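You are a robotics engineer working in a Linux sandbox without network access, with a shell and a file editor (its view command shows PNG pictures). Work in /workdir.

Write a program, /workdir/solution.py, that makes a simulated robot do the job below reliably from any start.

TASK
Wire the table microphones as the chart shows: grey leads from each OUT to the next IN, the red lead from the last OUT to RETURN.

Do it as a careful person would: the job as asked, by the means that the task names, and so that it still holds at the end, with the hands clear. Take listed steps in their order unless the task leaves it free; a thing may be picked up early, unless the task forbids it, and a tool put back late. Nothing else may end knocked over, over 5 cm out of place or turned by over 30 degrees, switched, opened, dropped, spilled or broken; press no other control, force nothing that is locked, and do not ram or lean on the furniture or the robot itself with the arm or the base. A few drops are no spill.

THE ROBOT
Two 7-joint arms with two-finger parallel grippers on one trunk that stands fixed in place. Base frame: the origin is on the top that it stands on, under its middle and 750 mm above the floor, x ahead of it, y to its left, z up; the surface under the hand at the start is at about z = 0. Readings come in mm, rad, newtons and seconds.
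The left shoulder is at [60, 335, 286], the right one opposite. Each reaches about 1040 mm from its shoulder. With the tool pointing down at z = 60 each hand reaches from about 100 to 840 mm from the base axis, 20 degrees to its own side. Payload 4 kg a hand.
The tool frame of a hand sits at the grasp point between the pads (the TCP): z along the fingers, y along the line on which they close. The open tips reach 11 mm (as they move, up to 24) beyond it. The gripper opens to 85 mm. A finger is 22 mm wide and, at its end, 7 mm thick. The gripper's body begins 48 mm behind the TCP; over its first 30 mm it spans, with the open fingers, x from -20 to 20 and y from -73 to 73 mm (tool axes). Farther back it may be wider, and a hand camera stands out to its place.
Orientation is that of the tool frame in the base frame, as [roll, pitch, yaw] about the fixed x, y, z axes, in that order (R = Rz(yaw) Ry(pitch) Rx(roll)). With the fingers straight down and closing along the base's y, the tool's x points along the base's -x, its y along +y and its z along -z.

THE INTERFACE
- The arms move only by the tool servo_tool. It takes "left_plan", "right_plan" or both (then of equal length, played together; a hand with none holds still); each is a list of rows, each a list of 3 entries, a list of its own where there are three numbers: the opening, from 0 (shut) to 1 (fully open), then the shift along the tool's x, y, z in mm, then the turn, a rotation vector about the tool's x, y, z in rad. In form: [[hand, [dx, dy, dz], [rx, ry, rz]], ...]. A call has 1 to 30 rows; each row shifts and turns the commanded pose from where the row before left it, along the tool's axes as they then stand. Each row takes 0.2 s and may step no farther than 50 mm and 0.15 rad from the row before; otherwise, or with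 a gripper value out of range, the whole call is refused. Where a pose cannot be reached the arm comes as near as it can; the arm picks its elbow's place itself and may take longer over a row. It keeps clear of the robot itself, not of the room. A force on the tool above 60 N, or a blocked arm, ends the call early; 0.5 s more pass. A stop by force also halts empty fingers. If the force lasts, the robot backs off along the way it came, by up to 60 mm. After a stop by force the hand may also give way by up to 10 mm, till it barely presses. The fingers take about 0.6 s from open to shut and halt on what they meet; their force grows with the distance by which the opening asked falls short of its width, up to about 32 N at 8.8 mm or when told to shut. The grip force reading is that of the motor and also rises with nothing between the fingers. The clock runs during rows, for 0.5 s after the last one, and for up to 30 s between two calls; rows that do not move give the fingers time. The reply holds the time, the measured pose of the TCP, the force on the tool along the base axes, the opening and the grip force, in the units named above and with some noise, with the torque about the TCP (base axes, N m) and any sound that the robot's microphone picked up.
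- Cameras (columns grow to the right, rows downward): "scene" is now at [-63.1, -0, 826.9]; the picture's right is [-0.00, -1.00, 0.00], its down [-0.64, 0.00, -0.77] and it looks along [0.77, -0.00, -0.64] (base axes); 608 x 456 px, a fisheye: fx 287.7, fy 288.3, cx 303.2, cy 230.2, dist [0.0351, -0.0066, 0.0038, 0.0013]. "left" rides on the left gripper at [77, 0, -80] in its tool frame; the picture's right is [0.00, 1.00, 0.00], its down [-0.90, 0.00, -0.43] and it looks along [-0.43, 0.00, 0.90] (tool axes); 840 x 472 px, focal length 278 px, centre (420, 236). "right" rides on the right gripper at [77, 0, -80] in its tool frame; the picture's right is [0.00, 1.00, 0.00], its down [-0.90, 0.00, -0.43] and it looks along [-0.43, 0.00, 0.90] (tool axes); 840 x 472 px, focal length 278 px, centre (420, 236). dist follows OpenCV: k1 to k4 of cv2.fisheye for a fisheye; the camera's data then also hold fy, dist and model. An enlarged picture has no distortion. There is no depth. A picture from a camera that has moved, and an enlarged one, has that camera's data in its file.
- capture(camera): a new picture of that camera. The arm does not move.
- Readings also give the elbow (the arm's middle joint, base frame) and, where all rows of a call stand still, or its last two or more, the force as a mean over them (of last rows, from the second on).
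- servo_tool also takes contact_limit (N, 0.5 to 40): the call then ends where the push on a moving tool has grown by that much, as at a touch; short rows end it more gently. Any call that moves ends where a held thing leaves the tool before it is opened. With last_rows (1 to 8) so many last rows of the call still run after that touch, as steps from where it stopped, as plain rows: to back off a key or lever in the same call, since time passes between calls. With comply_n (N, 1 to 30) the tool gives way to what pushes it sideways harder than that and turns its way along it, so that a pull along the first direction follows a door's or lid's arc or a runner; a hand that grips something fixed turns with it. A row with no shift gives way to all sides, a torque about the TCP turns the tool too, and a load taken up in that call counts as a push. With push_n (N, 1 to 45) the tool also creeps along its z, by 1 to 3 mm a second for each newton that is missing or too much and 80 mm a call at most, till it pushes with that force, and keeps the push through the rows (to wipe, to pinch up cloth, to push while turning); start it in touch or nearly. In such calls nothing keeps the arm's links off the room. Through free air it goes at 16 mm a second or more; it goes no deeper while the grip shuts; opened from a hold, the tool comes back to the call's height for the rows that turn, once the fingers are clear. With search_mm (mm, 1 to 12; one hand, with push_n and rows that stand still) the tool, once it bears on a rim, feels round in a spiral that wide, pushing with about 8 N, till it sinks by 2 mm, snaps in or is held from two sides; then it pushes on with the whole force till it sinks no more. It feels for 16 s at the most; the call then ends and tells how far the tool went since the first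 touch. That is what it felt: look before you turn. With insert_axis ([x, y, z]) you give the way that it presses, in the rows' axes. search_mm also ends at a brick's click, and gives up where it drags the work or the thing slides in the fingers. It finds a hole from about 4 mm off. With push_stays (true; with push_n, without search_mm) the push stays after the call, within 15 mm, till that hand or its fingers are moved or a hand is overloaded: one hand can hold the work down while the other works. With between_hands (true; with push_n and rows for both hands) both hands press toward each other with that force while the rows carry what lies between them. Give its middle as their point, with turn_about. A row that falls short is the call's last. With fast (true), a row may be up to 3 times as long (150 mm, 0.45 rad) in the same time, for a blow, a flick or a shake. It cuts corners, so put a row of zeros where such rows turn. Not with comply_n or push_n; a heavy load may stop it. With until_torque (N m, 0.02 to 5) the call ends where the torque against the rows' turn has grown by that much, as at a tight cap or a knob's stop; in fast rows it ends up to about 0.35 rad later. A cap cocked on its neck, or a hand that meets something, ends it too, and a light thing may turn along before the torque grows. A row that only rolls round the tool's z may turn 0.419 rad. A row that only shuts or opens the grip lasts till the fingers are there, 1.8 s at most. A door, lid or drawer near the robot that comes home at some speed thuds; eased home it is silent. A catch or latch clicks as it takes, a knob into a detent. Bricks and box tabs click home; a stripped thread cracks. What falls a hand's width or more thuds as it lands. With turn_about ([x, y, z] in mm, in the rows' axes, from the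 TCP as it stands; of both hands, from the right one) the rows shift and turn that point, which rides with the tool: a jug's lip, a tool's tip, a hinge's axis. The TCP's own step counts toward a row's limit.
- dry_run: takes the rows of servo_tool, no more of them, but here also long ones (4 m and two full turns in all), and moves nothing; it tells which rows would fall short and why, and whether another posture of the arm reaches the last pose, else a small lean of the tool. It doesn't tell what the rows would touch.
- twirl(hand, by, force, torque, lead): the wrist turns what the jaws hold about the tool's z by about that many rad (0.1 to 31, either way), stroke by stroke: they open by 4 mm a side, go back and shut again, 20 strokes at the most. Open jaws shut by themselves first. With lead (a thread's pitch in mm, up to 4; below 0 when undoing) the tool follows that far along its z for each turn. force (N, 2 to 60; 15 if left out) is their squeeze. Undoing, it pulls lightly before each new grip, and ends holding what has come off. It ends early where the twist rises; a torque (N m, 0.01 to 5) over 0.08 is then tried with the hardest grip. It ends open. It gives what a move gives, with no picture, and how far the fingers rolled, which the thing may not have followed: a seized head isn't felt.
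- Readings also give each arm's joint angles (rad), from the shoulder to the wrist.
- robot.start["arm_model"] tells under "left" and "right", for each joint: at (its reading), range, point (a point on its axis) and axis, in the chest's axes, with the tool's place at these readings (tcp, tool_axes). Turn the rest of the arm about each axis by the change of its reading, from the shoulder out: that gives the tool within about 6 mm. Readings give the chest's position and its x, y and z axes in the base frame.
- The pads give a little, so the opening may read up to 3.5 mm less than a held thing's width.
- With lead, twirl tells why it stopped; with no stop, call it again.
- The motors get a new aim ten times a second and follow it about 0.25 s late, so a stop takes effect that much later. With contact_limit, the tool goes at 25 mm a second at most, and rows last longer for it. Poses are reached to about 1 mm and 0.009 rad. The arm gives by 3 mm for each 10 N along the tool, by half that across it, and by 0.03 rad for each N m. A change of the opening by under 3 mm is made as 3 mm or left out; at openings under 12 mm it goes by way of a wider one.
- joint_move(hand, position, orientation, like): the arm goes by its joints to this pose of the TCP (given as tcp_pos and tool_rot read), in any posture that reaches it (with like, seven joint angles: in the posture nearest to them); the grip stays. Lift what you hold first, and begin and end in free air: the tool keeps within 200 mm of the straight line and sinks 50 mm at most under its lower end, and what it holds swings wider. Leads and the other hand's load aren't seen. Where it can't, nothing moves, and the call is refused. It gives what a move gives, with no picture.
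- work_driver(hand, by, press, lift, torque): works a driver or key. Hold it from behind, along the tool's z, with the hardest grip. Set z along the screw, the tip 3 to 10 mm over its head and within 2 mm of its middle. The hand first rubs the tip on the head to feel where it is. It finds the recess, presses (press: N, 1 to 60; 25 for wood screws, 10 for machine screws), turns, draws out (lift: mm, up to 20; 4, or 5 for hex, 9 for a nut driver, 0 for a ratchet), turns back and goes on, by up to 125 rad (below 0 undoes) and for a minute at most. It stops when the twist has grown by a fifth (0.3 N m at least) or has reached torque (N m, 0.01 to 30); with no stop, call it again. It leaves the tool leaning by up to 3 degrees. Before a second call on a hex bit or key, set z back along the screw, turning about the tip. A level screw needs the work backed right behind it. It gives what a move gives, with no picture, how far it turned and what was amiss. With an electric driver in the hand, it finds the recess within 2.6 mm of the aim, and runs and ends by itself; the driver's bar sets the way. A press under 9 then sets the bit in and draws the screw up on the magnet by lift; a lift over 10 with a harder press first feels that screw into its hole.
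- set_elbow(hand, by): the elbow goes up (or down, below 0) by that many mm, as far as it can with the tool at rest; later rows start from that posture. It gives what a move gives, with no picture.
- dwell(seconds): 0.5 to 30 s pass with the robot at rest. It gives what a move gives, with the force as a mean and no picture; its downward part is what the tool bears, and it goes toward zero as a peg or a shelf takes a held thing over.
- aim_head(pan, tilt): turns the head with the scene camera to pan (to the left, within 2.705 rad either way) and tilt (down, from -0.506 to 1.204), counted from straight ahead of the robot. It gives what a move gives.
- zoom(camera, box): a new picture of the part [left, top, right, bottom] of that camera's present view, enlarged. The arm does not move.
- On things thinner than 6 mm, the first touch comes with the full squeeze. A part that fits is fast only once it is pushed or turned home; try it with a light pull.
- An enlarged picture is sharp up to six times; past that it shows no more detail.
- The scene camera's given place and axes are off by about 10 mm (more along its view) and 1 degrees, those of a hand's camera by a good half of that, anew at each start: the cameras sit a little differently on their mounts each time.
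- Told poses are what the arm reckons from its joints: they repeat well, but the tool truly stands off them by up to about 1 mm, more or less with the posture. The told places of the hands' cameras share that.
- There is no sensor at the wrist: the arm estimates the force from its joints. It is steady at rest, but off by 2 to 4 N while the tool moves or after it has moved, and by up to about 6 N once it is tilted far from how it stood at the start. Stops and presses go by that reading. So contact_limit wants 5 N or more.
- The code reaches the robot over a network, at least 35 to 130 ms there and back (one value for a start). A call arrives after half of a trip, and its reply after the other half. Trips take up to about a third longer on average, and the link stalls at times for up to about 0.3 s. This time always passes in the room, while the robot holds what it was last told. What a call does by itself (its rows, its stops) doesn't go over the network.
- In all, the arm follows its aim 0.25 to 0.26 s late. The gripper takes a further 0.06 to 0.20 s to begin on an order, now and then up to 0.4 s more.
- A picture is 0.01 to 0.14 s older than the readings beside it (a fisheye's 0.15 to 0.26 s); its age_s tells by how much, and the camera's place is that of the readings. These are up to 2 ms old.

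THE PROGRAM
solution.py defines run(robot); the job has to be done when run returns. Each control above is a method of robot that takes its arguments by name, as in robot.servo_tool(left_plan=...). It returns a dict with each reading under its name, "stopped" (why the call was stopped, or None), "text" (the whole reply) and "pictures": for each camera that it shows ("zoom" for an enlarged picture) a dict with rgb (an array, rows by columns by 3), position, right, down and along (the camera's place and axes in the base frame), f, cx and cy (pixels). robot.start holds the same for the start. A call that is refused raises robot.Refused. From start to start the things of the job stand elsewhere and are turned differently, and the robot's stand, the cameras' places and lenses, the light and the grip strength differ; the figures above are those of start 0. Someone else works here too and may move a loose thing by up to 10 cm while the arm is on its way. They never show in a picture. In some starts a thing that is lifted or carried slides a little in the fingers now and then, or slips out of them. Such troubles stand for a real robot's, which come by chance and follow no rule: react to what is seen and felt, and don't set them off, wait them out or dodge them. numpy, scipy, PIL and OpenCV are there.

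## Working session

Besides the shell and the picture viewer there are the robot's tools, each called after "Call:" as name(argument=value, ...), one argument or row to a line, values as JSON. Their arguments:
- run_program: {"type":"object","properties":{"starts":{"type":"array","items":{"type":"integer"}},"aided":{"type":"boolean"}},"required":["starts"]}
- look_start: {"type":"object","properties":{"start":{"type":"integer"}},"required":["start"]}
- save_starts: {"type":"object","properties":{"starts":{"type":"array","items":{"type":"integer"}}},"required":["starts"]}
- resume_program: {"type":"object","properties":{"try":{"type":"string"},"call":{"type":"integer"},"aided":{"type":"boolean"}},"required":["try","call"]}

Start 0 reads:
time_s: 0.0
left_tcp_pos: [421.9, 182.2, 323.2]
left_tool_rot: [-3.141, 0.002, 3.14]
left_contact_force: [0.0, 0.0, 0.0]
left_ft_torque: [0.0, 0.0, 0.0]
left_grip_width: 85.3
left_gripper_force: 0.1
left_joint angles: [0.017, 0.23, -0.466, 1.571, 0.105, 1.365, 2.649]
left_elbow: [154.0, 334.1, 695.9]
right_tcp_pos: [361.9, -101.7, 354.2]
right_tool_rot: [-3.141, 0.0, -3.142]
right_contact_force: [0.0, 0.0, 0.0]
right_ft_torque: [0.0, 0.0, 0.0]
right_grip_width: 85.3
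right_gripper_force: 0.0
right_joint angles: [0.361, 0.176, -0.346, 1.524, 0.059, 1.452, 2.435]
right_elbow: [129.2, -310.1, 700.2]
chest position: [-0.0, 0.0, 285.6]
chest axes: [[1.0, 0.0, 0.0], [0.0, 1.0, 0.0], [0.0, 0.0, 1.0]]
head pan, tilt: [0.0, 0.693]
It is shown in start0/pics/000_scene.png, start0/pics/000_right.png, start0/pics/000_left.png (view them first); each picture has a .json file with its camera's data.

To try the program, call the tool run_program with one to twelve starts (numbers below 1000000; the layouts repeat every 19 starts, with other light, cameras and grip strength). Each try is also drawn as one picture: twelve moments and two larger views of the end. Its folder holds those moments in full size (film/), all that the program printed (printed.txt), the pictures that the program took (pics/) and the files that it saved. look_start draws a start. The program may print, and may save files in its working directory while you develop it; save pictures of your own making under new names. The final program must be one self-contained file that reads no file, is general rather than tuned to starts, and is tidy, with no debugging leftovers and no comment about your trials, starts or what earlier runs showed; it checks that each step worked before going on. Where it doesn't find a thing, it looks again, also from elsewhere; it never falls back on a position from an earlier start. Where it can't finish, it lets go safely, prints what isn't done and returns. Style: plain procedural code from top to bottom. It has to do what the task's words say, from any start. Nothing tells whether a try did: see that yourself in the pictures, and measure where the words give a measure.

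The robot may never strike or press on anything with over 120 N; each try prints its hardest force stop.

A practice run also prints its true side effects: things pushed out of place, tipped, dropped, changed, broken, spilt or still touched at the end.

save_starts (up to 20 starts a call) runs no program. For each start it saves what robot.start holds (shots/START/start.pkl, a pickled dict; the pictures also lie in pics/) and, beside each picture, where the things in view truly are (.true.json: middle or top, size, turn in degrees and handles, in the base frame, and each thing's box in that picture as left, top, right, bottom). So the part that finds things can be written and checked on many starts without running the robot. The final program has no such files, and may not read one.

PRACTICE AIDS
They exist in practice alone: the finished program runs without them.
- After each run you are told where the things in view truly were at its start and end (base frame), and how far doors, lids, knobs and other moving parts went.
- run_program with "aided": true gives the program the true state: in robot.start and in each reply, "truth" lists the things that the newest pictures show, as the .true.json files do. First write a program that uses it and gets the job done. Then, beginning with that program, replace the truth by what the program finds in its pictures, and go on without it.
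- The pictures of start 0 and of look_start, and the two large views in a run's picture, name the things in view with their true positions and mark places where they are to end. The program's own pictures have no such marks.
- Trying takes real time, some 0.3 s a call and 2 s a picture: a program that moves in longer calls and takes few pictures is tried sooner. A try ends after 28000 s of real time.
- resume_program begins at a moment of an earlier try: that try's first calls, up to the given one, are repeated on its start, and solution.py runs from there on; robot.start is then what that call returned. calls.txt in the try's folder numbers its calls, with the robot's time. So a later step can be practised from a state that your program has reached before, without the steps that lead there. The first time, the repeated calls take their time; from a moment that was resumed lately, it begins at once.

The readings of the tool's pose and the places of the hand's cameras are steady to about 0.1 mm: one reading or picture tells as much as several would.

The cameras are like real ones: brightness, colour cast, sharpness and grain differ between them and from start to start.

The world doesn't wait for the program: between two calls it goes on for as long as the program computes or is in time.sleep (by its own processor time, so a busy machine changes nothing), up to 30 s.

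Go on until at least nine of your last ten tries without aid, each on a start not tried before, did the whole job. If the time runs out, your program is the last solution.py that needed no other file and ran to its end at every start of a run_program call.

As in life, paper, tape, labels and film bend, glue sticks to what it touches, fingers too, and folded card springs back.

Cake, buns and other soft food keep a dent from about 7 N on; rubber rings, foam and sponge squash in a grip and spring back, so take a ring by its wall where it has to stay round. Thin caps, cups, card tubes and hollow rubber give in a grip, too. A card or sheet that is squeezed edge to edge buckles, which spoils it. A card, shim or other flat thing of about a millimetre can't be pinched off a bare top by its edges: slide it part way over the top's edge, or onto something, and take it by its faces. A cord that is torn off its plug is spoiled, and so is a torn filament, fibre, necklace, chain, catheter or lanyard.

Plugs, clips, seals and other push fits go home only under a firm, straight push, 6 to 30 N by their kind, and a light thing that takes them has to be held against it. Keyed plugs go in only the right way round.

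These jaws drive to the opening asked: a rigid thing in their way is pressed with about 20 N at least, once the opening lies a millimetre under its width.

```bash
cd /workdir; ls -laR . | head -50; cat start0/pics/*.json; nproc; free -g; python3 -c "import cv2, scipy, numpy; print(cv2.__version__, scipy.__version__, numpy.__version__)"; pip list 2>/dev/null
```

```text
.:
total 16
drwxr-xr-x  4 agent agent 4096 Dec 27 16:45 .
drwxr-xr-x 22 root  root  4096 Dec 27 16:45 ..
drwxr-xr-x  2 agent agent 4096 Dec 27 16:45 pics
drwxr-xr-x  3 agent agent 4096 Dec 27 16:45 start0

./pics:
total 8
drwxr-xr-x 2 agent agent 4096 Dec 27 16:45 .
drwxr-xr-x 4 agent agent 4096 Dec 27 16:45 ..

./start0:
total 12
drwxr-xr-x 3 agent agent 4096 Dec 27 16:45 .
drwxr-xr-x 4 agent agent 4096 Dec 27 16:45 ..
drwxr-xr-x 2 agent agent 4096 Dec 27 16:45 pics

./start0/pics:
total 1588
drwxr-xr-x 2 agent agent   4096 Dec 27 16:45 .
drwxr-xr-x 3 agent agent   4096 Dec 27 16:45 ..
-rw-r--r-- 1 agent agent    194 Jan  1  1970 000_left.json
-rw-r--r-- 1 agent agent 649502 Jan  1  1970 000_left.png
-rw-r--r-- 1 agent agent    194 Jan  1  1970 000_right.json
-rw-r--r-- 1 agent agent 556492 Jan  1  1970 000_right.png
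-rw-r--r-- 1 agent agent    268 Jan  1  1970 000_scene.json
-rw-r--r-- 1 agent agent 395324 Jan  1  1970 000_scene.png
{"position": [346.0, 182.9, 404.0], "right": [0.0008, 1.0, -0.0011], "down": [0.9026, -0.0003, 0.4307], "along": [0.4307, -0.0013, -0.9025], "f": 277.8, "cx": 420.0, "cy": 236.0, "age_s": 0.072}{"position": [284.1, -101.3, 433.4], "right": [-0.0009, 1.0, -0.0003], "down": [0.9032, 0.0009, 0.4291], "along": [0.4291, 0.0001, -0.9032], "f": 277.8, "cx": 420.0, "cy": 236.0, "age_s": 0.081}{"position": [-63.1, -0.0, 826.9], "right": [-0.0008, -1.0, 0.0], "down": [-0.6391, 0.0005, -0.7691], "along": [0.7691, -0.0006, -0.6391], "f": 287.7, "cx": 303.2, "cy": 230.2, "fy": 288.3, "dist": [0.0351, -0.0066, 0.0038, 0.0013], "model": "fisheye", "age_s": 0.175}2
               total        used        free      shared  buff/cache   available
Mem:               3           0           3           0           0           3
Swap:              0           0           0
4.12.0 1.16.1 2.3.5
```

View /workdir/start0/pics/000_scene.png

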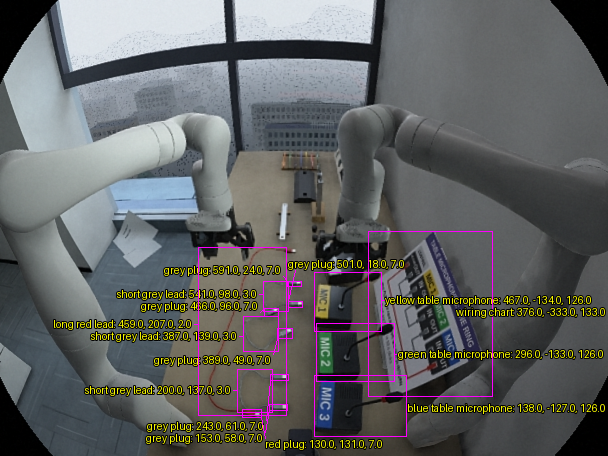

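View /workdir/start0/pics/000_right.png

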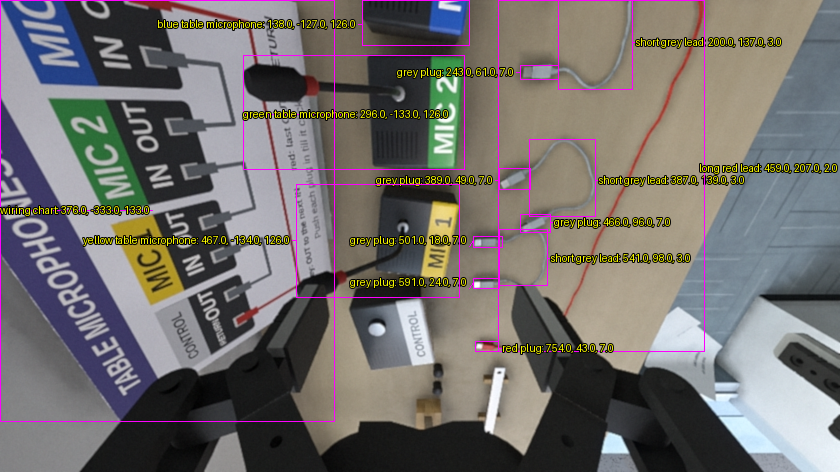

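View /workdir/start0/pics/000_left.png

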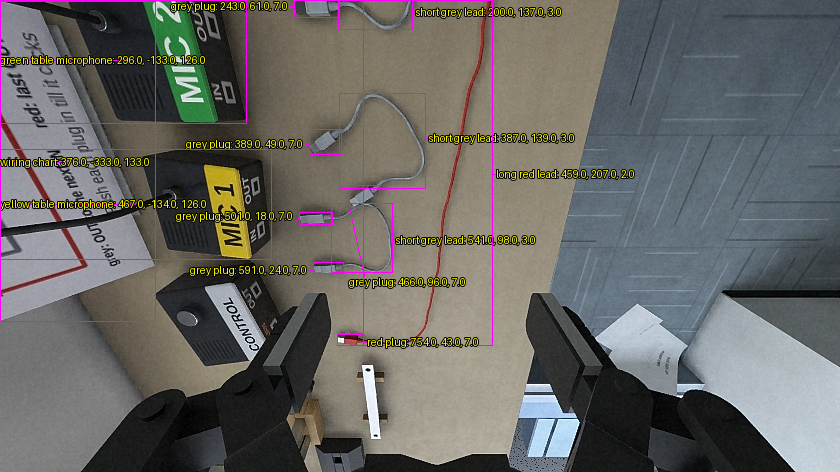

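Call:
save_starts(
  starts=[0,1,2,3,4,5,6,7,8,9,10,11,12,13,14,15,16,17,18],
)

```text
shots/0: start.pkl, pics/000_scene.true.json, pics/000_right.true.json, pics/000_left.true.json
shots/1: start.pkl, pics/000_scene.true.json, pics/000_right.true.json, pics/000_left.true.json
shots/2: start.pkl, pics/000_scene.true.json, pics/000_right.true.json, pics/000_left.true.json
shots/3: start.pkl, pics/000_scene.true.json, pics/000_right.true.json, pics/000_left.true.json
shots/4: start.pkl, pics/000_scene.true.json, pics/000_right.true.json, pics/000_left.true.json
shots/5: start.pkl, pics/000_scene.true.json, pics/000_right.true.json, pics/000_left.true.json
shots/6: start.pkl, pics/000_scene.true.json, pics/000_right.true.json, pics/000_left.true.json
shots/7: start.pkl, pics/000_scene.true.json, pics/000_right.true.json, pics/000_left.true.json
shots/8: start.pkl, pics/000_scene.true.json, pics/000_right.true.json, pics/000_left.true.json
shots/9: start.pkl, pics/000_scene.true.json, pics/000_right.true.json, pics/000_left.true.json
shots/10: start.pkl, pics/000_scene.true.json, pics/000_right.true.json, pics/000_left.true.json
shots/11: start.pkl, pics/000_scene.true.json, pics/000_right.true.json, pics/000_left.true.json
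shots/12: start.pkl, pics/000_scene.true.json, pics/000_right.true.json, pics/000_left.true.json
shots/13: start.pkl, pics/000_scene.true.json, pics/000_right.true.json, pics/000_left.true.json
shots/14: start.pkl, pics/000_scene.true.json, pics/000_right.true.json, pics/000_left.true.json
shots/15: start.pkl, pics/000_scene.true.json, pics/000_right.true.json, pics/000_left.true.json
shots/16: start.pkl, pics/000_scene.true.json, pics/000_right.true.json, pics/000_left.true.json
shots/17: start.pkl, pics/000_scene.true.json, pics/000_right.true.json, pics/000_left.true.json
shots/18: start.pkl, pics/000_scene.true.json, pics/000_right.true.json, pics/000_left.true.json
```

```bash
cd /workdir; ls shots/0 shots/0/pics; cat shots/0/pics/000_scene.true.json; echo; cat shots/0/pics/000_right.true.json; echo; python3 -c "
import pickle
d=pickle.load(open('shots/0/start.pkl','rb'))
for k,v in d.items():
    if k=='pictures':
        for c,p in v.items(): print(c,{a:(b if a!='rgb' else b.shape) for a,b in p.items()})
    else: print(k,v)
"
python3 -c "
import cv2,numpy as np
for j in range(4):
    ims=[cv2.imread(f'shots/{i}/pics/000_scene.png') for i in range(j*6,min(19,j*6+6))]
    while len(ims)<6: ims.append(np.zeros_like(ims[0]))
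    cv2.imwrite(f'pics/m{j}.png',np.vstack([np.hstack(ims[:3]),np.hstack(ims[3:])]))
"
```

```text
shots/0:
pics
start.pkl

shots/0/pics:
000_left.json
000_left.png
000_left.true.json
000_right.json
000_right.png
000_right.true.json
000_scene.json
000_scene.png
000_scene.true.json
{"time_s": 0.0, "things": [{"name": "short grey lead", "centre": [541.0, 98.0, 3.0], "corners": [[594.0, 120.0, 2.0], [486.0, 110.0, 2.0], [500.0, 40.0, 7.0], [589.0, 47.0, 7.0]], "top_z": 7.0, "box": [263, 281, 288, 311]}, {"name": "grey plug", "centre": [591.0, 24.0, 7.0], "size": [15.0, 13.0, 49.0], "yaw": -176.0, "tilt": 90, "foot_top_z": [0.0, 13.0], "box": [287, 281, 301, 286]}, {"name": "grey plug", "centre": [501.0, 18.0, 7.0], "size": [15.0, 13.0, 49.0], "yaw": -176.0, "tilt": 90, "foot_top_z": [0.0, 13.0], "box": [288, 301, 302, 307]}, {"name": "short grey lead", "centre": [387.0, 139.0, 3.0], "corners": [[425.0, 182.0, 2.0], [333.0, 125.0, 2.0], [377.0, 68.0, 7.0], [454.0, 115.0, 7.0]], "top_z": 7.0, "box": [243, 316, 278, 351]}, {"name": "grey plug", "centre": [466.0, 96.0, 7.0], "size": [15.0, 13.0, 49.0], "yaw": -149.0, "tilt": 90, "foot_top_z": [0.0, 13.0], "box": [264, 308, 278, 316]}, {"name": "grey plug", "centre": [389.0, 49.0, 7.0], "size": [15.0, 13.0, 49.0], "yaw": -149.0, "tilt": 90, "foot_top_z": [0.0, 13.0], "box": [277, 328, 292, 338]}, {"name": "short grey lead", "centre": [200.0, 137.0, 3.0], "corners": [[253.0, 159.0, 2.0], [146.0, 149.0, 2.0], [152.0, 81.0, 7.0], [242.0, 84.0, 7.0]], "top_z": 7.0, "box": [237, 369, 272, 412]}, {"name": "grey plug", "centre": [243.0, 61.0, 7.0], "size": [15.0, 13.0, 49.0], "yaw": -178.0, "tilt": 90, "foot_top_z": [0.0, 13.0], "box": [270, 374, 288, 380]}, {"name": "grey plug", "centre": [153.0, 58.0, 7.0], "size": [15.0, 13.0, 49.0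], "yaw": -178.0, "tilt": 90, "foot_top_z": [0.0, 13.0], "box": [269, 404, 287, 410]}, {"name": "long red lead", "centre": [459.0, 207.0, 2.0], "corners": [[164.0, 251.0, 2.0], [134.0, 153.0, 7.0], [758.0, 66.0, 7.0], [762.0, 162.0, 2.0]], "top_z": 7.0, "box": [198, 247, 286, 415]}, {"name": "red plug", "centre": [754.0, 43.0, 7.0], "size": [15.0, 13.0, 49.0], "yaw": 172.0, "tilt": 90, "foot_top_z": [0.0, 13.0]}, {"name": "red plug", "centre": [130.0, 131.0, 7.0], "size": [15.0, 13.0, 49.0], "yaw": 172.0, "tilt": 90, "foot_top_z": [0.0, 13.0], "box": [242, 409, 261, 417]}, {"name": "green table microphone", "centre": [296.0, -133.0, 126.0], "size": [130.0, 165.0, 251.0], "yaw": 179.0, "tilt": 0, "foot_top_z": [0.0, 251.0], "box": [316, 323, 394, 381]}, {"name": "yellow table microphone", "centre": [467.0, -134.0, 126.0], "size": [130.0, 165.0, 251.0], "yaw": 172.0, "tilt": 0, "foot_top_z": [0.0, 251.0], "box": [314, 272, 381, 331]}, {"name": "wiring chart", "centre": [376.0, -333.0, 133.0], "size": [420.0, 164.0, 266.0], "yaw": 179.0, "tilt": 0, "foot_top_z": [0.0, 266.0], "box": [368, 231, 492, 396]}, {"name": "blue table microphone", "centre": [138.0, -127.0, 126.0], "size": [130.0, 165.0, 251.0], "yaw": 173.0, "tilt": 0, "foot_top_z": [0.0, 251.0], "box": [314, 375, 406, 436]}]}
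{"time_s": 0.0, "things": [{"name": "short grey lead", "centre": [541.0, 98.0, 3.0], "corners": [[594.0, 120.0, 2.0], [486.0, 110.0, 2.0], [500.0, 40.0, 7.0], [589.0, 47.0, 7.0]], "top_z": 7.0, "box": [499, 229, 547, 285]}, {"name": "grey plug", "centre": [591.0, 24.0, 7.0], "size": [15.0, 13.0, 49.0], "yaw": -176.0, "tilt": 90, "foot_top_z": [0.0, 13.0], "box": [473, 278, 499, 288]}, {"name": "grey plug", "centre": [501.0, 18.0, 7.0], "size": [15.0, 13.0, 49.0], "yaw": -176.0, "tilt": 90, "foot_top_z": [0.0, 13.0], "box": [473, 236, 502, 247]}, {"name": "short grey lead", "centre": [387.0, 139.0, 3.0], "corners": [[425.0, 182.0, 2.0], [333.0, 125.0, 2.0], [377.0, 68.0, 7.0], [454.0, 115.0, 7.0]], "top_z": 7.0, "box": [529, 139, 595, 216]}, {"name": "grey plug", "centre": [466.0, 96.0, 7.0], "size": [15.0, 13.0, 49.0], "yaw": -149.0, "tilt": 90, "foot_top_z": [0.0, 13.0], "box": [520, 214, 550, 232]}, {"name": "grey plug", "centre": [389.0, 49.0, 7.0], "size": [15.0, 13.0, 49.0], "yaw": -149.0, "tilt": 90, "foot_top_z": [0.0, 13.0], "box": [499, 168, 530, 189]}, {"name": "short grey lead", "centre": [200.0, 137.0, 3.0], "corners": [[253.0, 159.0, 2.0], [146.0, 149.0, 2.0], [152.0, 81.0, 7.0], [242.0, 84.0, 7.0]], "top_z": 7.0, "box": [558, 0, 632, 89]}, {"name": "grey plug", "centre": [243.0, 61.0, 7.0], "size": [15.0, 13.0, 49.0], "yaw": -178.0, "tilt": 90, "foot_top_z": [0.0, 13.0], "box": [520, 65, 558, 79]}, {"name": "grey plug", "centre": [153.0, 58.0, 7.0], "size": [15.0, 13.0, 49.0], "yaw": -178.0, "tilt": 90, "foot_top_z": [0.0, 13.0]}, {"name": "long red lead", "centre": [459.0, 207.0, 2.0], "corners": [[164.0, 251.0, 2.0], [134.0, 153.0, 7.0], [758.0, 66.0, 7.0], [762.0, 162.0, 2.0]], "top_z": 7.0, "box": [498, 0, 704, 351]}, {"name": "red plug", "centre": [754.0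, 43.0, 7.0], "size": [15.0, 13.0, 49.0], "yaw": 172.0, "tilt": 90, "foot_top_z": [0.0, 13.0], "box": [475, 341, 498, 351]}, {"name": "red plug", "centre": [130.0, 131.0, 7.0], "size": [15.0, 13.0, 49.0], "yaw": 172.0, "tilt": 90, "foot_top_z": [0.0, 13.0]}, {"name": "green table microphone", "centre": [296.0, -133.0, 126.0], "size": [130.0, 165.0, 251.0], "yaw": 179.0, "tilt": 0, "foot_top_z": [0.0, 251.0], "box": [243, 55, 464, 169]}, {"name": "yellow table microphone", "centre": [467.0, -134.0, 126.0], "size": [130.0, 165.0, 251.0], "yaw": 172.0, "tilt": 0, "foot_top_z": [0.0, 251.0], "box": [296, 184, 459, 297]}, {"name": "wiring chart", "centre": [376.0, -333.0, 133.0], "size": [420.0, 164.0, 266.0], "yaw": 179.0, "tilt": 0, "foot_top_z": [0.0, 266.0], "box": [0, 0, 334, 421]}, {"name": "blue table microphone", "centre": [138.0, -127.0, 126.0], "size": [130.0, 165.0, 251.0], "yaw": 173.0, "tilt": 0, "foot_top_z": [0.0, 251.0], "box": [362, 0, 469, 45]}]}
stopped None
text time_s: 0.0
left_tcp_pos: [421.9, 182.2, 323.2]
left_tool_rot: [-3.141, 0.002, 3.14]
left_contact_force: [0.0, 0.0, 0.0]
left_ft_torque: [0.0, 0.0, 0.0]
left_grip_width: 85.3
left_gripper_force: 0.1
left_joint angles: [0.017, 0.23, -0.466, 1.571, 0.105, 1.365, 2.649]
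left_elbow: [154.0, 334.1, 695.9]
right_tcp_pos: [361.9, -101.7, 354.2]
right_tool_rot: [-3.141, 0.0, -3.142]
right_contact_force: [0.0, 0.0, 0.0]
right_ft_torque: [0.0, 0.0, 0.0]
right_grip_width: 85.3
right_gripper_force: 0.0
right_joint angles: [0.361, 0.176, -0.346, 1.524, 0.059, 1.452, 2.435]
right_elbow: [129.2, -310.1, 700.2]
chest position: [-0.0, 0.0, 285.6]
chest axes: [[1.0, 0.0, 0.0], [0.0, 1.0, 0.0], [0.0, 0.0, 1.0]]
head pan, tilt: [0.0, 0.693]
time_s 0.0
left_tcp_pos [421.9, 182.2, 323.2]
left_tool_rot [-3.141, 0.002, 3.14]
left_contact_force [0.0, 0.0, 0.0]
left_ft_torque [0.0, 0.0, 0.0]
left_grip_width 85.3
left_gripper_force 0.1
left_joint angles [0.017, 0.23, -0.466, 1.571, 0.105, 1.365, 2.649]
left_elbow [154.0, 334.1, 695.9]
right_tcp_pos [361.9, -101.7, 354.2]
right_tool_rot [-3.141, 0.0, -3.142]
right_contact_force [0.0, 0.0, 0.0]
right_ft_torque [0.0, 0.0, 0.0]
right_grip_width 85.3
right_gripper_force 0.0
right_joint angles [0.361, 0.176, -0.346, 1.524, 0.059, 1.452, 2.435]
right_elbow [129.2, -310.1, 700.2]
chest position [-0.0, 0.0, 285.6]
chest axes [[1.0, 0.0, 0.0], [0.0, 1.0, 0.0], [0.0, 0.0, 1.0]]
head pan, tilt [0.0, 0.693]
scene {'position': array([-63.1,  -0. , 826.9]), 'right': array([-8.e-04, -1.e+00,  0.e+00]), 'down': array([-6.391e-01,  5.000e-04, -7.691e-01]), 'along': array([ 7.691e-01, -6.000e-04, -6.391e-01]), 'f': 287.7, 'cx': 303.2, 'cy': 230.2, 'fy': 288.3, 'dist': array([ 0.0351, -0.0066,  0.0038,  0.0013]), 'model': 'fisheye', 'age_s': 0.175, 'rgb': (456, 608, 3)}
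right {'position': array([ 284.1, -101.3,  433.4]), 'right': array([-9.e-04,  1.e+00, -3.e-04]), 'down': array([9.032e-01, 9.000e-04, 4.291e-01]), 'along': array([ 4.291e-01,  1.000e-04, -9.032e-01]), 'f': 277.8, 'cx': 420.0, 'cy': 236.0, 'age_s': 0.081, 'rgb': (472, 840, 3)}
left {'position': array([346. , 182.9, 404. ]), 'right': array([ 8.0e-04,  1.0e+00, -1.1e-03]), 'down': array([ 9.026e-01, -3.000e-04,  4.307e-01]), 'along': array([ 0.4307, -0.0013, -0.9025]), 'f': 277.8, 'cx': 420.0, 'cy': 236.0, 'age_s': 0.072, 'rgb': (472, 840, 3)}
arm_model {'left': {'at': [0.01763, 0.23091, -0.46548, 1.5701, 0.10524, 1.36432, 2.64871], 'range': [[-3.05433, 3.05433], [-2.19911, 2.19911], [-3.05433, 3.05433], [0.03491, 2.53073], [-3.05433, 3.05433], [-2.04204, 2.04204], [-3.05433, 3.05433]], 'point': [[60.0, 330.0, -128.3], [60.1, 335.4, 0.0], [108.4, 340.9, 204.8], [153.6, 334.4, 410.3], [330.4, 232.0, 368.4], [421.7, 182.7, 346.9], [421.8, 182.5, 179.4]], 'axis': [[0.0, 0.0, -1.0], [0.0175, 0.9998, 0.0], [0.2289, -0.004, 0.9734], [0.4525, 0.8858, -0.1028], [0.862, -0.464, -0.2038], [0.474, 0.8805, 0.0001], [0.0012, -0.0005, -1.0]], 'slides': [False, False, False, False, False, False, False], 'tcp': [421.9, 182.4, 37.4], 'tool_axes': [[-1.0, 0.0009, -0.0012], [0.0009, 1.0, -0.0005], [0.0012, -0.0005, -1.0]]}, 'right': {'at': [0.36041, 0.17645, -0.3454, 1.52315, 0.05952, 1.45246, 2.43439], 'range': [[-3.05433, 3.05433], [-2.19911, 2.19911], [-3.05433, 3.05433], [0.03491, 2.53073], [-3.05433, 3.05433], [-2.04204, 2.04204], [-3.05433, 3.05433]], 'point': [[60.0, -330.0, -128.3], [61.9, -335.0, 0.0], [98.7, -328.0, 207.2], [129.1, -310.1, 414.6], [282.3, -170.7, 390.4], [362.1, -102.1, 377.9], [361.9, -102.0, 210.5]], 'axis': [[0.0, 0.0, 1.0], [-0.3527, 0.9357, 0.0], [-0.1642, -0.0619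, -0.9845], [-0.6437, 0.763, 0.0594], [-0.7544, -0.6457, 0.1181], [-0.6502, 0.7598, 0.0004], [0.0003, -0.0002, 1.0]], 'slides': [False, False, False, False, False, False, False], 'tcp': [361.9, -101.9, 68.4], 'tool_axes': [[-1.0, -0.0007, 0.0003], [-0.0007, 1.0, 0.0002], [-0.0003, 0.0002, -1.0]]}}
```

View /workdir/pics/m0.png

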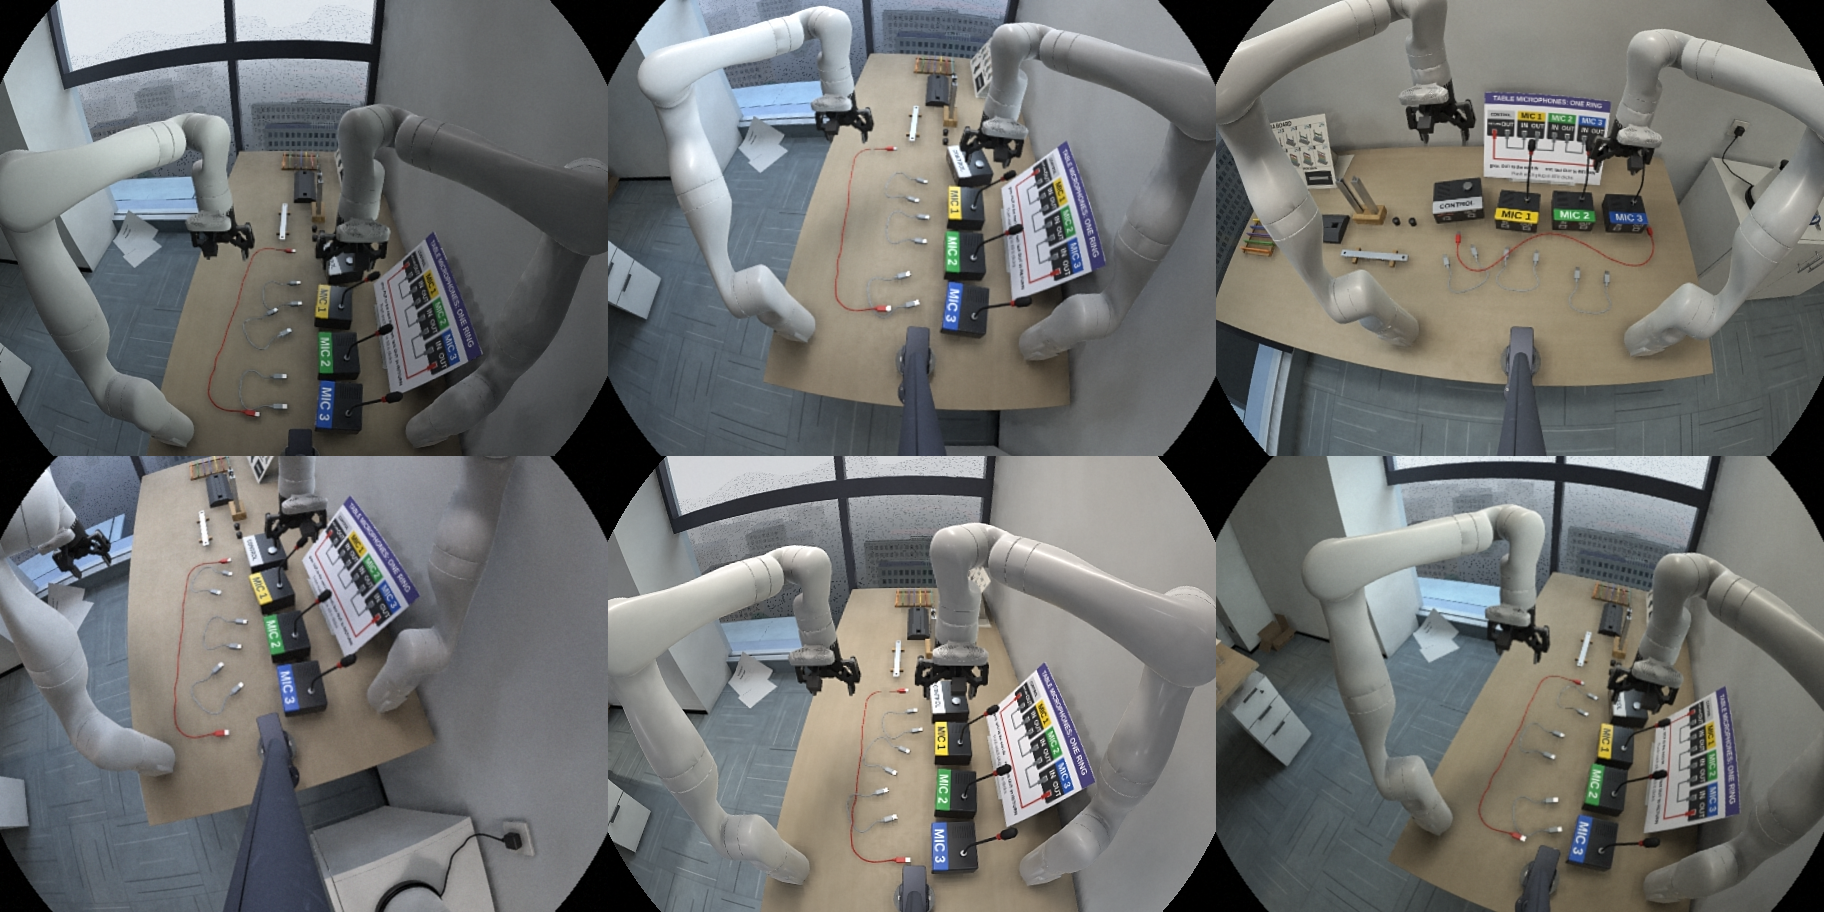

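View /workdir/pics/m1.png

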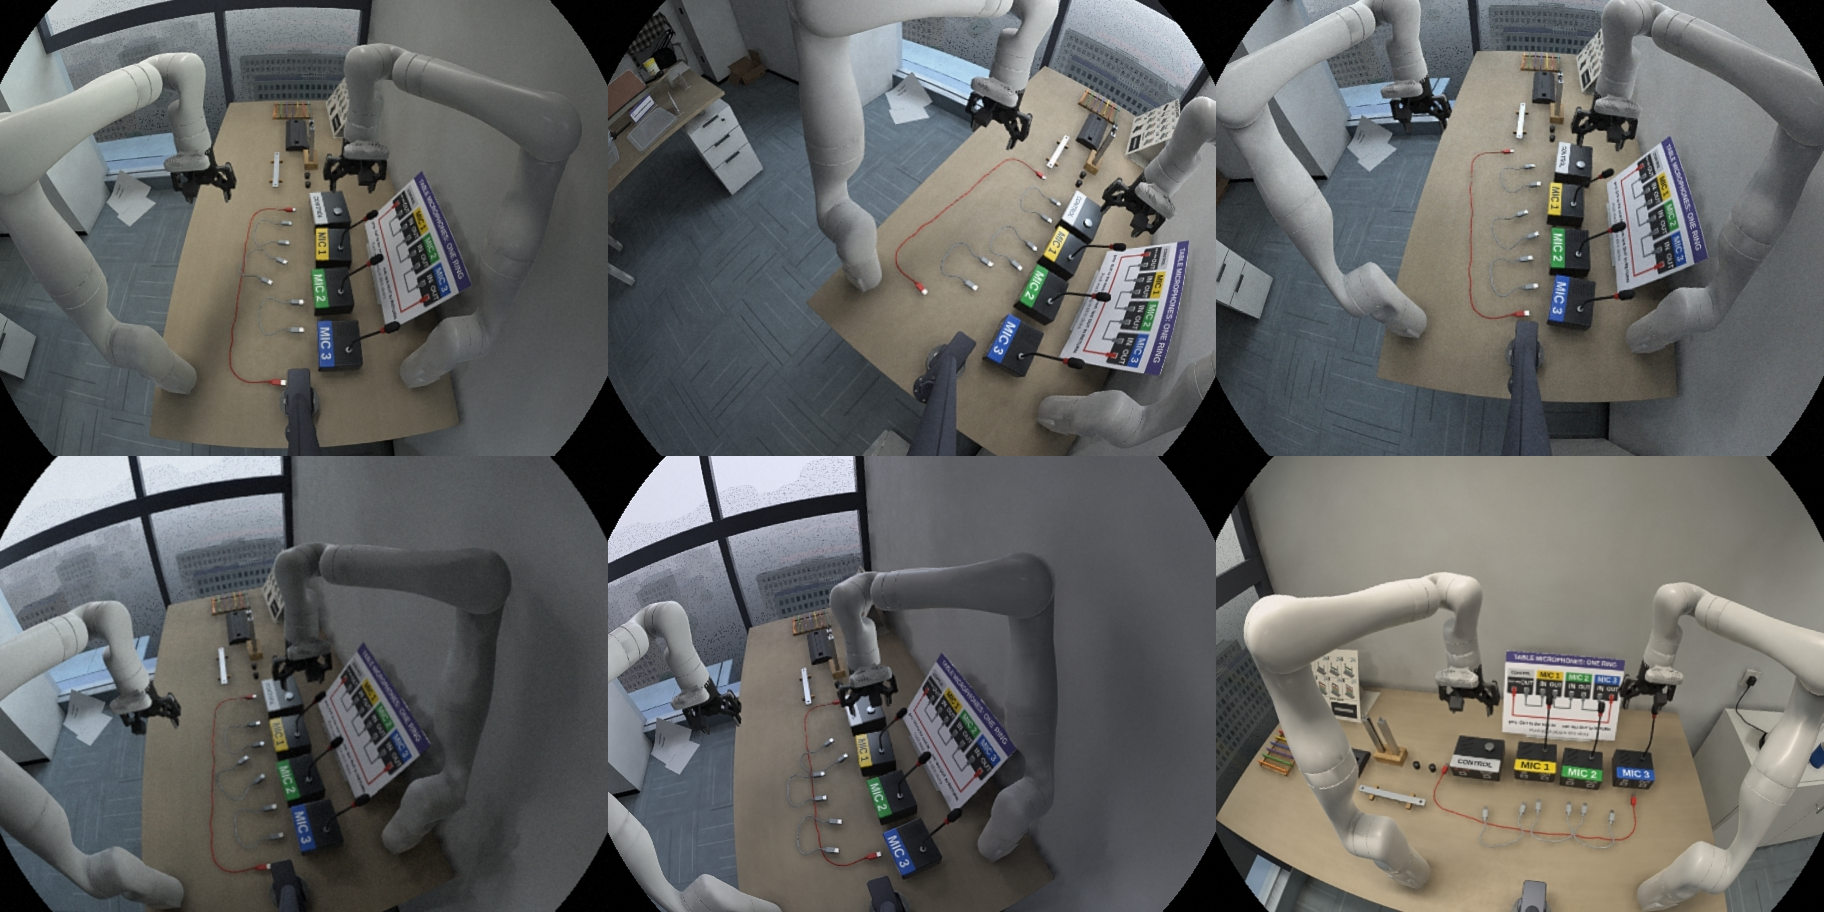

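View /workdir/pics/m2.png

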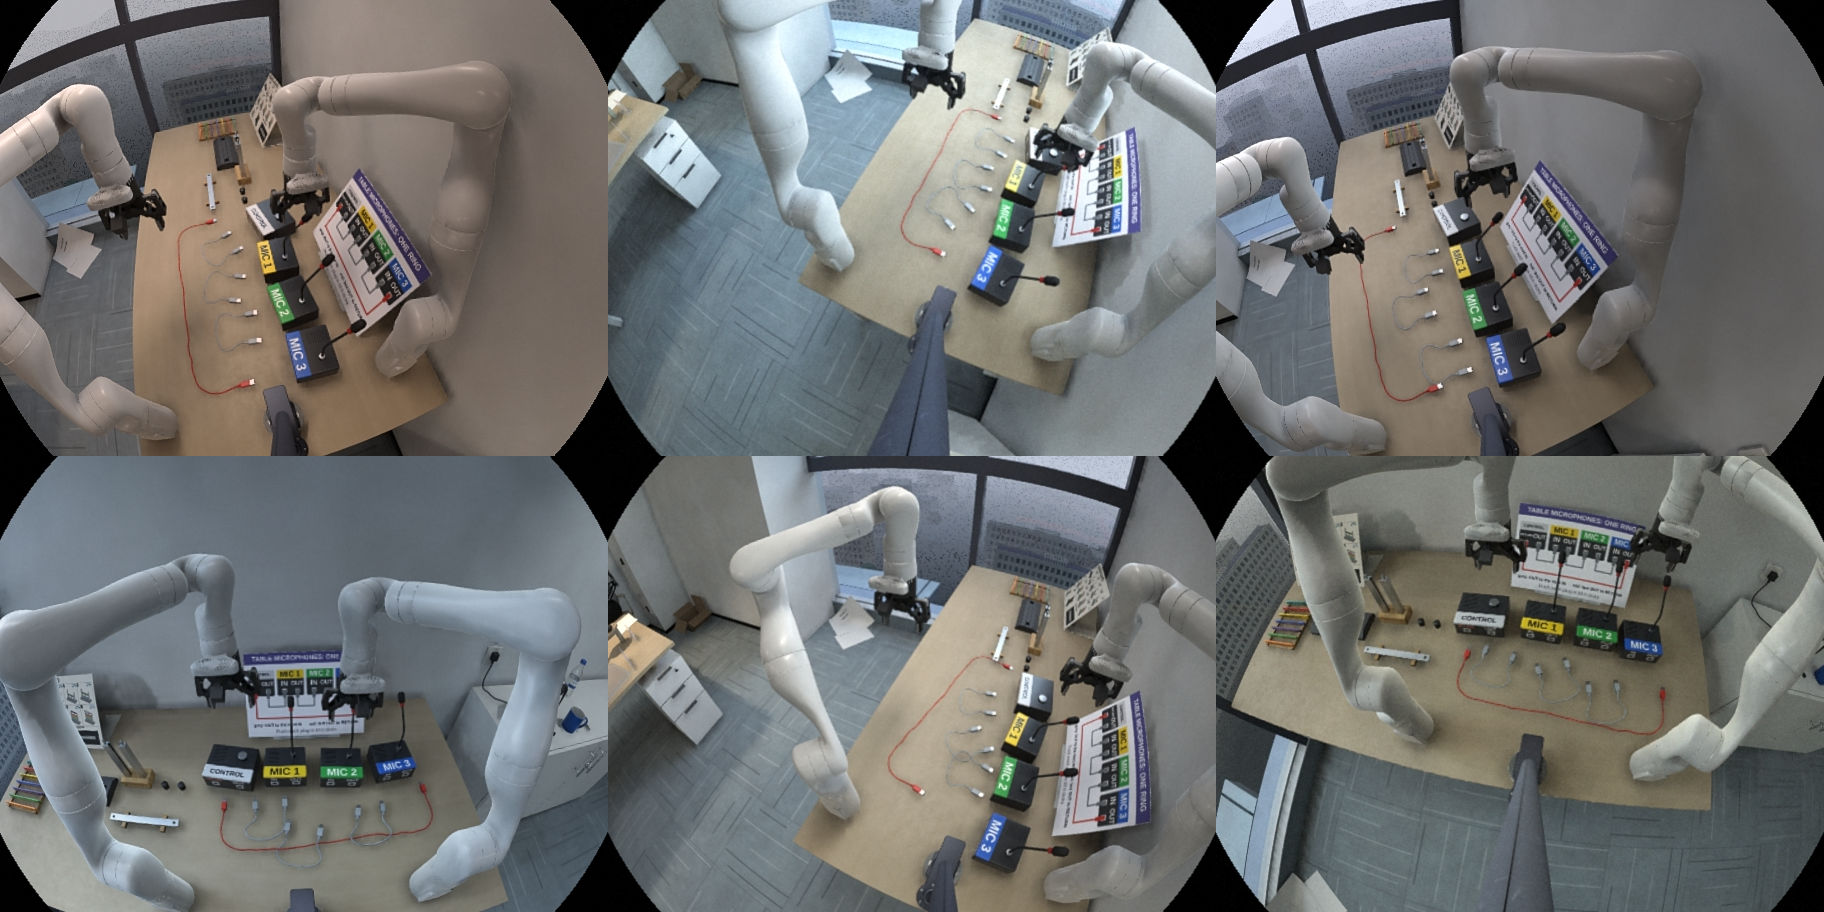

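```bash
cd /workdir; cat > dump.py <<'E'
import json,pickle
for s in range(19):
    seen={}
    for c in ['scene','left','right']:
        for t in json.load(open(f'shots/{s}/pics/000_{c}.true.json'))['things']:
            seen[(t['name'],tuple(t['centre']))]=t
    d=pickle.load(open(f'shots/{s}/start.pkl','rb'))
    print('==',s,d['left_tcp_pos'],d['right_tcp_pos'],d['head pan, tilt'],d['chest position'],d['pictures']['scene']['position'],d['pictures']['left']['f'],d['pictures']['right']['f'])
    out=[]
    for k,t in seen.items():
        if 'lead' in t['name']: continue
        out.append(f"{t['name'].replace(' table microphone','').replace(' plug','P')}{tuple(int(v) for v in t['centre'][:2])}y{int(t['yaw'])}"+(f" z{t['centre'][2]} t{t['tilt']}" if 'plug' in t['name'] and (t['centre'][2]!=7 or t['tilt']!=90) else '')+(str(t['size']) if 'contr' in t['name'] and s<3 else ''))
    print('  '.join(out))
E
python3 dump.py
```

```text
== 0 [421.9, 182.2, 323.2] [361.9, -101.7, 354.2] [0.0, 0.693] [-0.0, 0.0, 285.6] [-63.1  -0.  826.9] 277.8 277.8
greyP(591, 24)y-176  greyP(501, 18)y-176  greyP(466, 96)y-149  greyP(389, 49)y-149  greyP(243, 61)y-178  greyP(153, 58)y-178  redP(754, 43)y172  redP(130, 131)y172  green(296, -133)y179  yellow(467, -134)y172  wiring chart(376, -333)y179  blue(138, -127)y173
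== 1 [494.8, 224.5, 289.1] [439.1, -136.8, 291.8] [0.101, 1.012] [-0.0, 0.1, 285.9] [-83.4   7.8 799. ] 277.8 277.8
greyP(607, 26)y164  greyP(520, 50)y164  greyP(451, 12)y178  greyP(361, 15)y178  greyP(242, 56)y-159  greyP(158, 25)y-159  redP(766, 155)y-175  redP(138, 102)y-175 z7.0 t89  yellow(480, -149)y-179  wiring chart(397, -339)y-180  green(307, -144)y-179  control unit(678, -145)y-165[160.0, 130.0, 78.0]
== 2 [417.7, 192.5, 362.1] [408.9, -210.8, 292.4] [0.054, 1.025] [-0.1, -0.0, 285.8] [-84.2   4.1 798. ] 277.8 277.8
greyP(278, 235)y-65  greyP(316, 153)y-65  greyP(314, 56)y-95  greyP(306, -34)y-95  greyP(254, -156)y-97  greyP(244, -245)y-97  redP(360, 210)y-85  redP(418, -417)y-85  green(488, -147)y-90  blue(488, -322)y-89  control unit(488, 225)y-80[160.0, 130.0, 78.0]  yellow(477, 24)y-95
== 3 [494.0, 340.3, 330.2] [425.0, -175.0, 281.5] [-0.29, 1.201] [0.1, 0.0, 286.0] [-101.2  -17.5  785.9] 277.8 277.8
greyP(638, 20)y145  greyP(565, 73)y145  greyP(416, 10)y157  greyP(333, 46)y157  greyP(275, 111)y-151  greyP(197, 67)y-151  redP(703, 16)y169  redP(85, 138)y169  wiring chart(410, -331)y-179  yellow(489, -139)y-175  green(303, -138)y177  control unit(664, -130)y-180
== 4 [416.1, 196.0, 335.4] [369.1, -75.2, 373.4] [0.0, 0.773] [0.1, -0.0, 286.0] [-6.730e+01  1.000e-01  8.193e+02] 277.8 277.8
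greyP(632, 13)y-169  greyP(544, -4)y-169  greyP(466, 38)y153  greyP(385, 78)y153  greyP(311, 102)y-160 z7.0 t89  greyP(226, 73)y-161  redP(737, 47)y-179  redP(107, 34)y-179  green(289, -144)y174  yellow(469, -147)y178  wiring chart(400, -335)y180  blue(132, -127)y180
== 5 [412.7, 202.8, 367.8] [365.2, -90.4, 352.5] [0.34, 0.834] [-0.1, -0.1, 285.8] [-76.   29.7 813.7] 277.8 277.8
greyP(669, -2)y166  greyP(582, 19)y166  greyP(464, 81)y175  greyP(374, 88)y175  greyP(228, 39)y-157  greyP(145, 4)y-157  redP(725, 63)y177  redP(96, 93)y177  green(297, -134)y-177  yellow(456, -140)y-176  wiring chart(413, -331)y179  blue(131, -133)y-178
== 6 [410.8, 207.4, 344.1] [438.1, -141.8, 341.8] [-0.037, 0.887] [0.0, 0.0, 285.8] [-74.3  -3.  809.1] 277.8 277.8
greyP(618, 32)y173  greyP(529, 43)y173  greyP(454, 49)y153  greyP(378, 97)y153  greyP(300, 1)y178  greyP(210, 5)y178  redP(687, 17)y176  redP(58, 58)y176  yellow(475, -151)y176  wiring chart(400, -335)y180  green(320, -131)y-177  control unit(645, -129)y-175
== 7 [410.4, 206.8, 356.7] [435.8, -146.8, 319.1] [0.691, 1.054] [0.0, 0.0, 285.8] [-103.3   47.   795.8] 277.8 277.8
greyP(671, -9)y-179  greyP(581, -10)y-179  greyP(451, -12)y174  greyP(362, -3)y174  greyP(313, 78)y-178  greyP(223, 75)y-178  redP(751, 87)y171  redP(128, 181)y171  wiring chart(408, -333)y179  yellow(475, -138)y180  green(314, -140)y-176  control unit(648, -118)y179
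== 8 [462.8, 283.8, 354.7] [436.3, -143.8, 344.7] [0.07, 1.038] [0.1, 0.1, 285.7] [-85.3   5.2 796.9] 277.8 277.8
greyP(663, 28)y-164  greyP(576, 4)y-164  greyP(448, 41)y-154  greyP(367, 2)y-154  greyP(286, 18)y-167  greyP(198, -2)y-167  redP(738, 116)y-171  redP(116, 19)y-171  wiring chart(400, -335)y180  yellow(475, -128)y177  green(303, -138)y180  control unit(664, -138)y174
== 9 [402.7, 221.9, 293.0] [432.1, -157.1, 312.9] [-0.267, 0.798] [-0.2, -0.3, 285.8] [-71.9 -24.  817.1] 277.8 277.8
greyP(578, -11)y179  greyP(488, -9)y179  greyP(438, 51)y-153  greyP(357, 11)y-153  greyP(256, -1)y179  greyP(166, 0)y180  redP(714, -19)y173  redP(88, 53)y173  wiring chart(398, -331)y179  yellow(470, -146)y178  green(309, -136)y-178  control unit(652, -134)y179
== 10 [471.3, 270.8, 333.3] [443.9, -119.9, 285.2] [-0.36, 0.738] [0.1, -0.2, 285.8] [-71.4 -33.2 822.6] 277.8 277.8
greyP(593, 34)y-157  greyP(510, -1)y-157  greyP(474, 91)y172 z7.0 t89  greyP(385, 102)y172 z7.0 t88  greyP(295, 74)y161 z7.0 t88  greyP(210, 104)y162 z7.0 t89  redP(787, -39)y177  redP(158, -5)y177  yellow(470, -141)y172  wiring chart(405, -334)y-179  green(303, -138)y180  control unit(668, -127)y179
== 11 [413.7, 200.7, 315.1] [485.6, -244.6, 308.9] [0.11, 0.705] [-0.0, 0.0, 285.7] [-64.3  10.6 825.7] 277.8 277.8
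greyP(279, 166)y-82 z7.0 t89  greyP(309, 57)y-97 z7.0 t88  greyP(324, 10)y-88  greyP(325, -84)y-91  greyP(324, -132)y-99  greyP(303, -218)y-99 z7.0 t89  redP(416, 333)y-95  redP(363, -295)y-95  blue(492, -297)y-93  control unit(462, 221)y-90  green(483, -122)y-94  yellow(496, 31)y-90
== 12 [413.2, 202.1, 361.4] [424.4, -177.5, 276.7] [-0.323, 0.852] [-0.1, 0.0, 285.8] [-76.5 -27.9 812.2] 277.8 277.8
greyP(664, 42)y-160  greyP(579, 11)y-160  greyP(470, 22)y158  greyP(387, 56)y158  greyP(328, 16)y175  greyP(238, 24)y175  redP(751, 91)y-178  redP(122, 73)y-178  wiring chart(370, -339)y179  yellow(479, -141)y178  green(316, -141)y-174  control unit(661, -133)y-166
== 13 [414.3, 199.5, 347.1] [439.5, -135.9, 271.4] [0.412, 1.15] [-0.0, -0.2, 285.6] [-99.7  26.4 789.1] 277.8 277.8
greyP(723, -16)y173  greyP(634, -5)y173  greyP(550, 24)y-168  greyP(462, 6)y-168  greyP(371, 32)y155  greyP(289, 69)y156  redP(820, 62)y180  redP(190, 65)y180  yellow(515, -138)y176  green(352, -141)y-176  wiring chart(564, -335)y-179  blue(176, -142)y174
== 14 [408.6, 210.2, 286.0] [425.4, -174.0, 337.2] [-0.389, 0.859] [0.1, -0.0, 285.8] [-78.9 -33.2 811.6] 277.8 277.8
greyP(591, -1)y175  greyP(501, 7)y175  greyP(448, 71)y-177  greyP(358, 67)y-177  greyP(245, 20)y179  greyP(155, 22)y179  redP(768, 138)y-178  redP(138, 114)y-178  wiring chart(400, -335)y180  yellow(474, -139)y179  green(298, -130)y177  control unit(678, -119)y-173
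== 15 [437.2, 142.5, 349.7] [436.9, -142.9, 289.9] [-0.065, 0.714] [-0.1, 0.1, 285.7] [-64.3  -6.2 824.9] 277.8 277.8
greyP(346, 127)y-86  greyP(353, 37)y-88  greyP(274, 31)y-102  greyP(252, -60)y-104 z7.0 t88  greyP(305, -178)y-103  greyP(311, -255)y-94  redP(346, 224)y-88  redP(360, -406)y-91  green(478, -146)y-96  blue(485, -311)y-85  yellow(493, 32)y-91  control unit(471, 204)y-99
== 16 [446.6, 310.9, 370.9] [426.8, -172.8, 337.8] [0.433, 0.873] [-0.0, -0.1, 285.8] [-81.2  36.4 810.5] 277.8 277.8
greyP(633, 52)y-166  greyP(545, 31)y-166  greyP(460, 62)y-141  greyP(399, 0)y-141 z7.0 t87  greyP(337, -16)y169  greyP(248, -11)y170  redP(805, 18)y168  redP(190, 154)y168  wiring chart(405, -337)y-179  yellow(469, -132)y172  green(303, -138)y180  control unit(664, -110)y-177
== 17 [433.2, 154.9, 277.9] [490.8, -233.5, 322.9] [0.176, 1.168] [0.1, -0.1, 285.8] [-96.8  11.2 787.9] 277.8 277.8
greyP(340, 188)y-99  greyP(326, 99)y-99  greyP(297, 15)y-66  greyP(333, -68)y-66  greyP(264, -142)y-77  greyP(284, -230)y-77  redP(317, 243)y-93  redP(288, -386)y-93  control unit(455, 223)y-88  yellow(484, 23)y-92  blue(474, -297)y-87  green(488, -147)y-90
== 18 [413.5, 201.2, 364.9] [425.4, -173.7, 335.7] [0.464, 1.189] [-0.0, 0.1, 285.7] [-104.2   27.9  786.6] 277.8 277.8
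greyP(697, 36)y147  greyP(633, 84)y152  greyP(544, 96)y-154 z7.0 t89  greyP(461, 51)y-153  greyP(314, 54)y166  greyP(227, 76)y166  redP(796, 0)y169  redP(170, 86)y172  wiring chart(447, -329)y178  green(344, -124)y-178  yellow(512, -123)y-179  blue(192, -125)y178
```

Call:
look_start(
  start=2,
)

```text
time_s: 0.0
left_tcp_pos: [417.7, 192.5, 362.1]
left_tool_rot: [3.14, 0.002, -3.141]
left_contact_force: [0.0, 0.0, 0.0]
left_ft_torque: [0.0, 0.0, 0.0]
left_grip_width: 85.3
left_gripper_force: 0.1
left_joint angles: [-0.442, 0.34, -1.136, 1.471, 0.311, 1.524, 2.456]
left_elbow: [177.9, 396.2, 684.1]
right_tcp_pos: [408.9, -210.8, 292.4]
right_tool_rot: [-3.142, 0.001, 3.14]
right_contact_force: [0.0, 0.0, 0.0]
right_ft_torque: [0.0, 0.0, 0.0]
right_grip_width: 85.3
right_gripper_force: 0.0
right_joint angles: [-0.517, 0.349, -1.131, 1.698, 0.328, 1.302, 2.461]
right_elbow: [175.7, -405.9, 683.2]
chest position: [-0.1, -0.0, 285.8]
chest axes: [[1.0, 0.0, 0.0], [0.0, 1.0, 0.0], [0.0, 0.0, 1.0]]
head pan, tilt: [0.054, 1.025]
pictures: runs/002_start2/pics/000_scene.png, runs/002_start2/pics/000_right.png, runs/002_start2/pics/000_left.png
```

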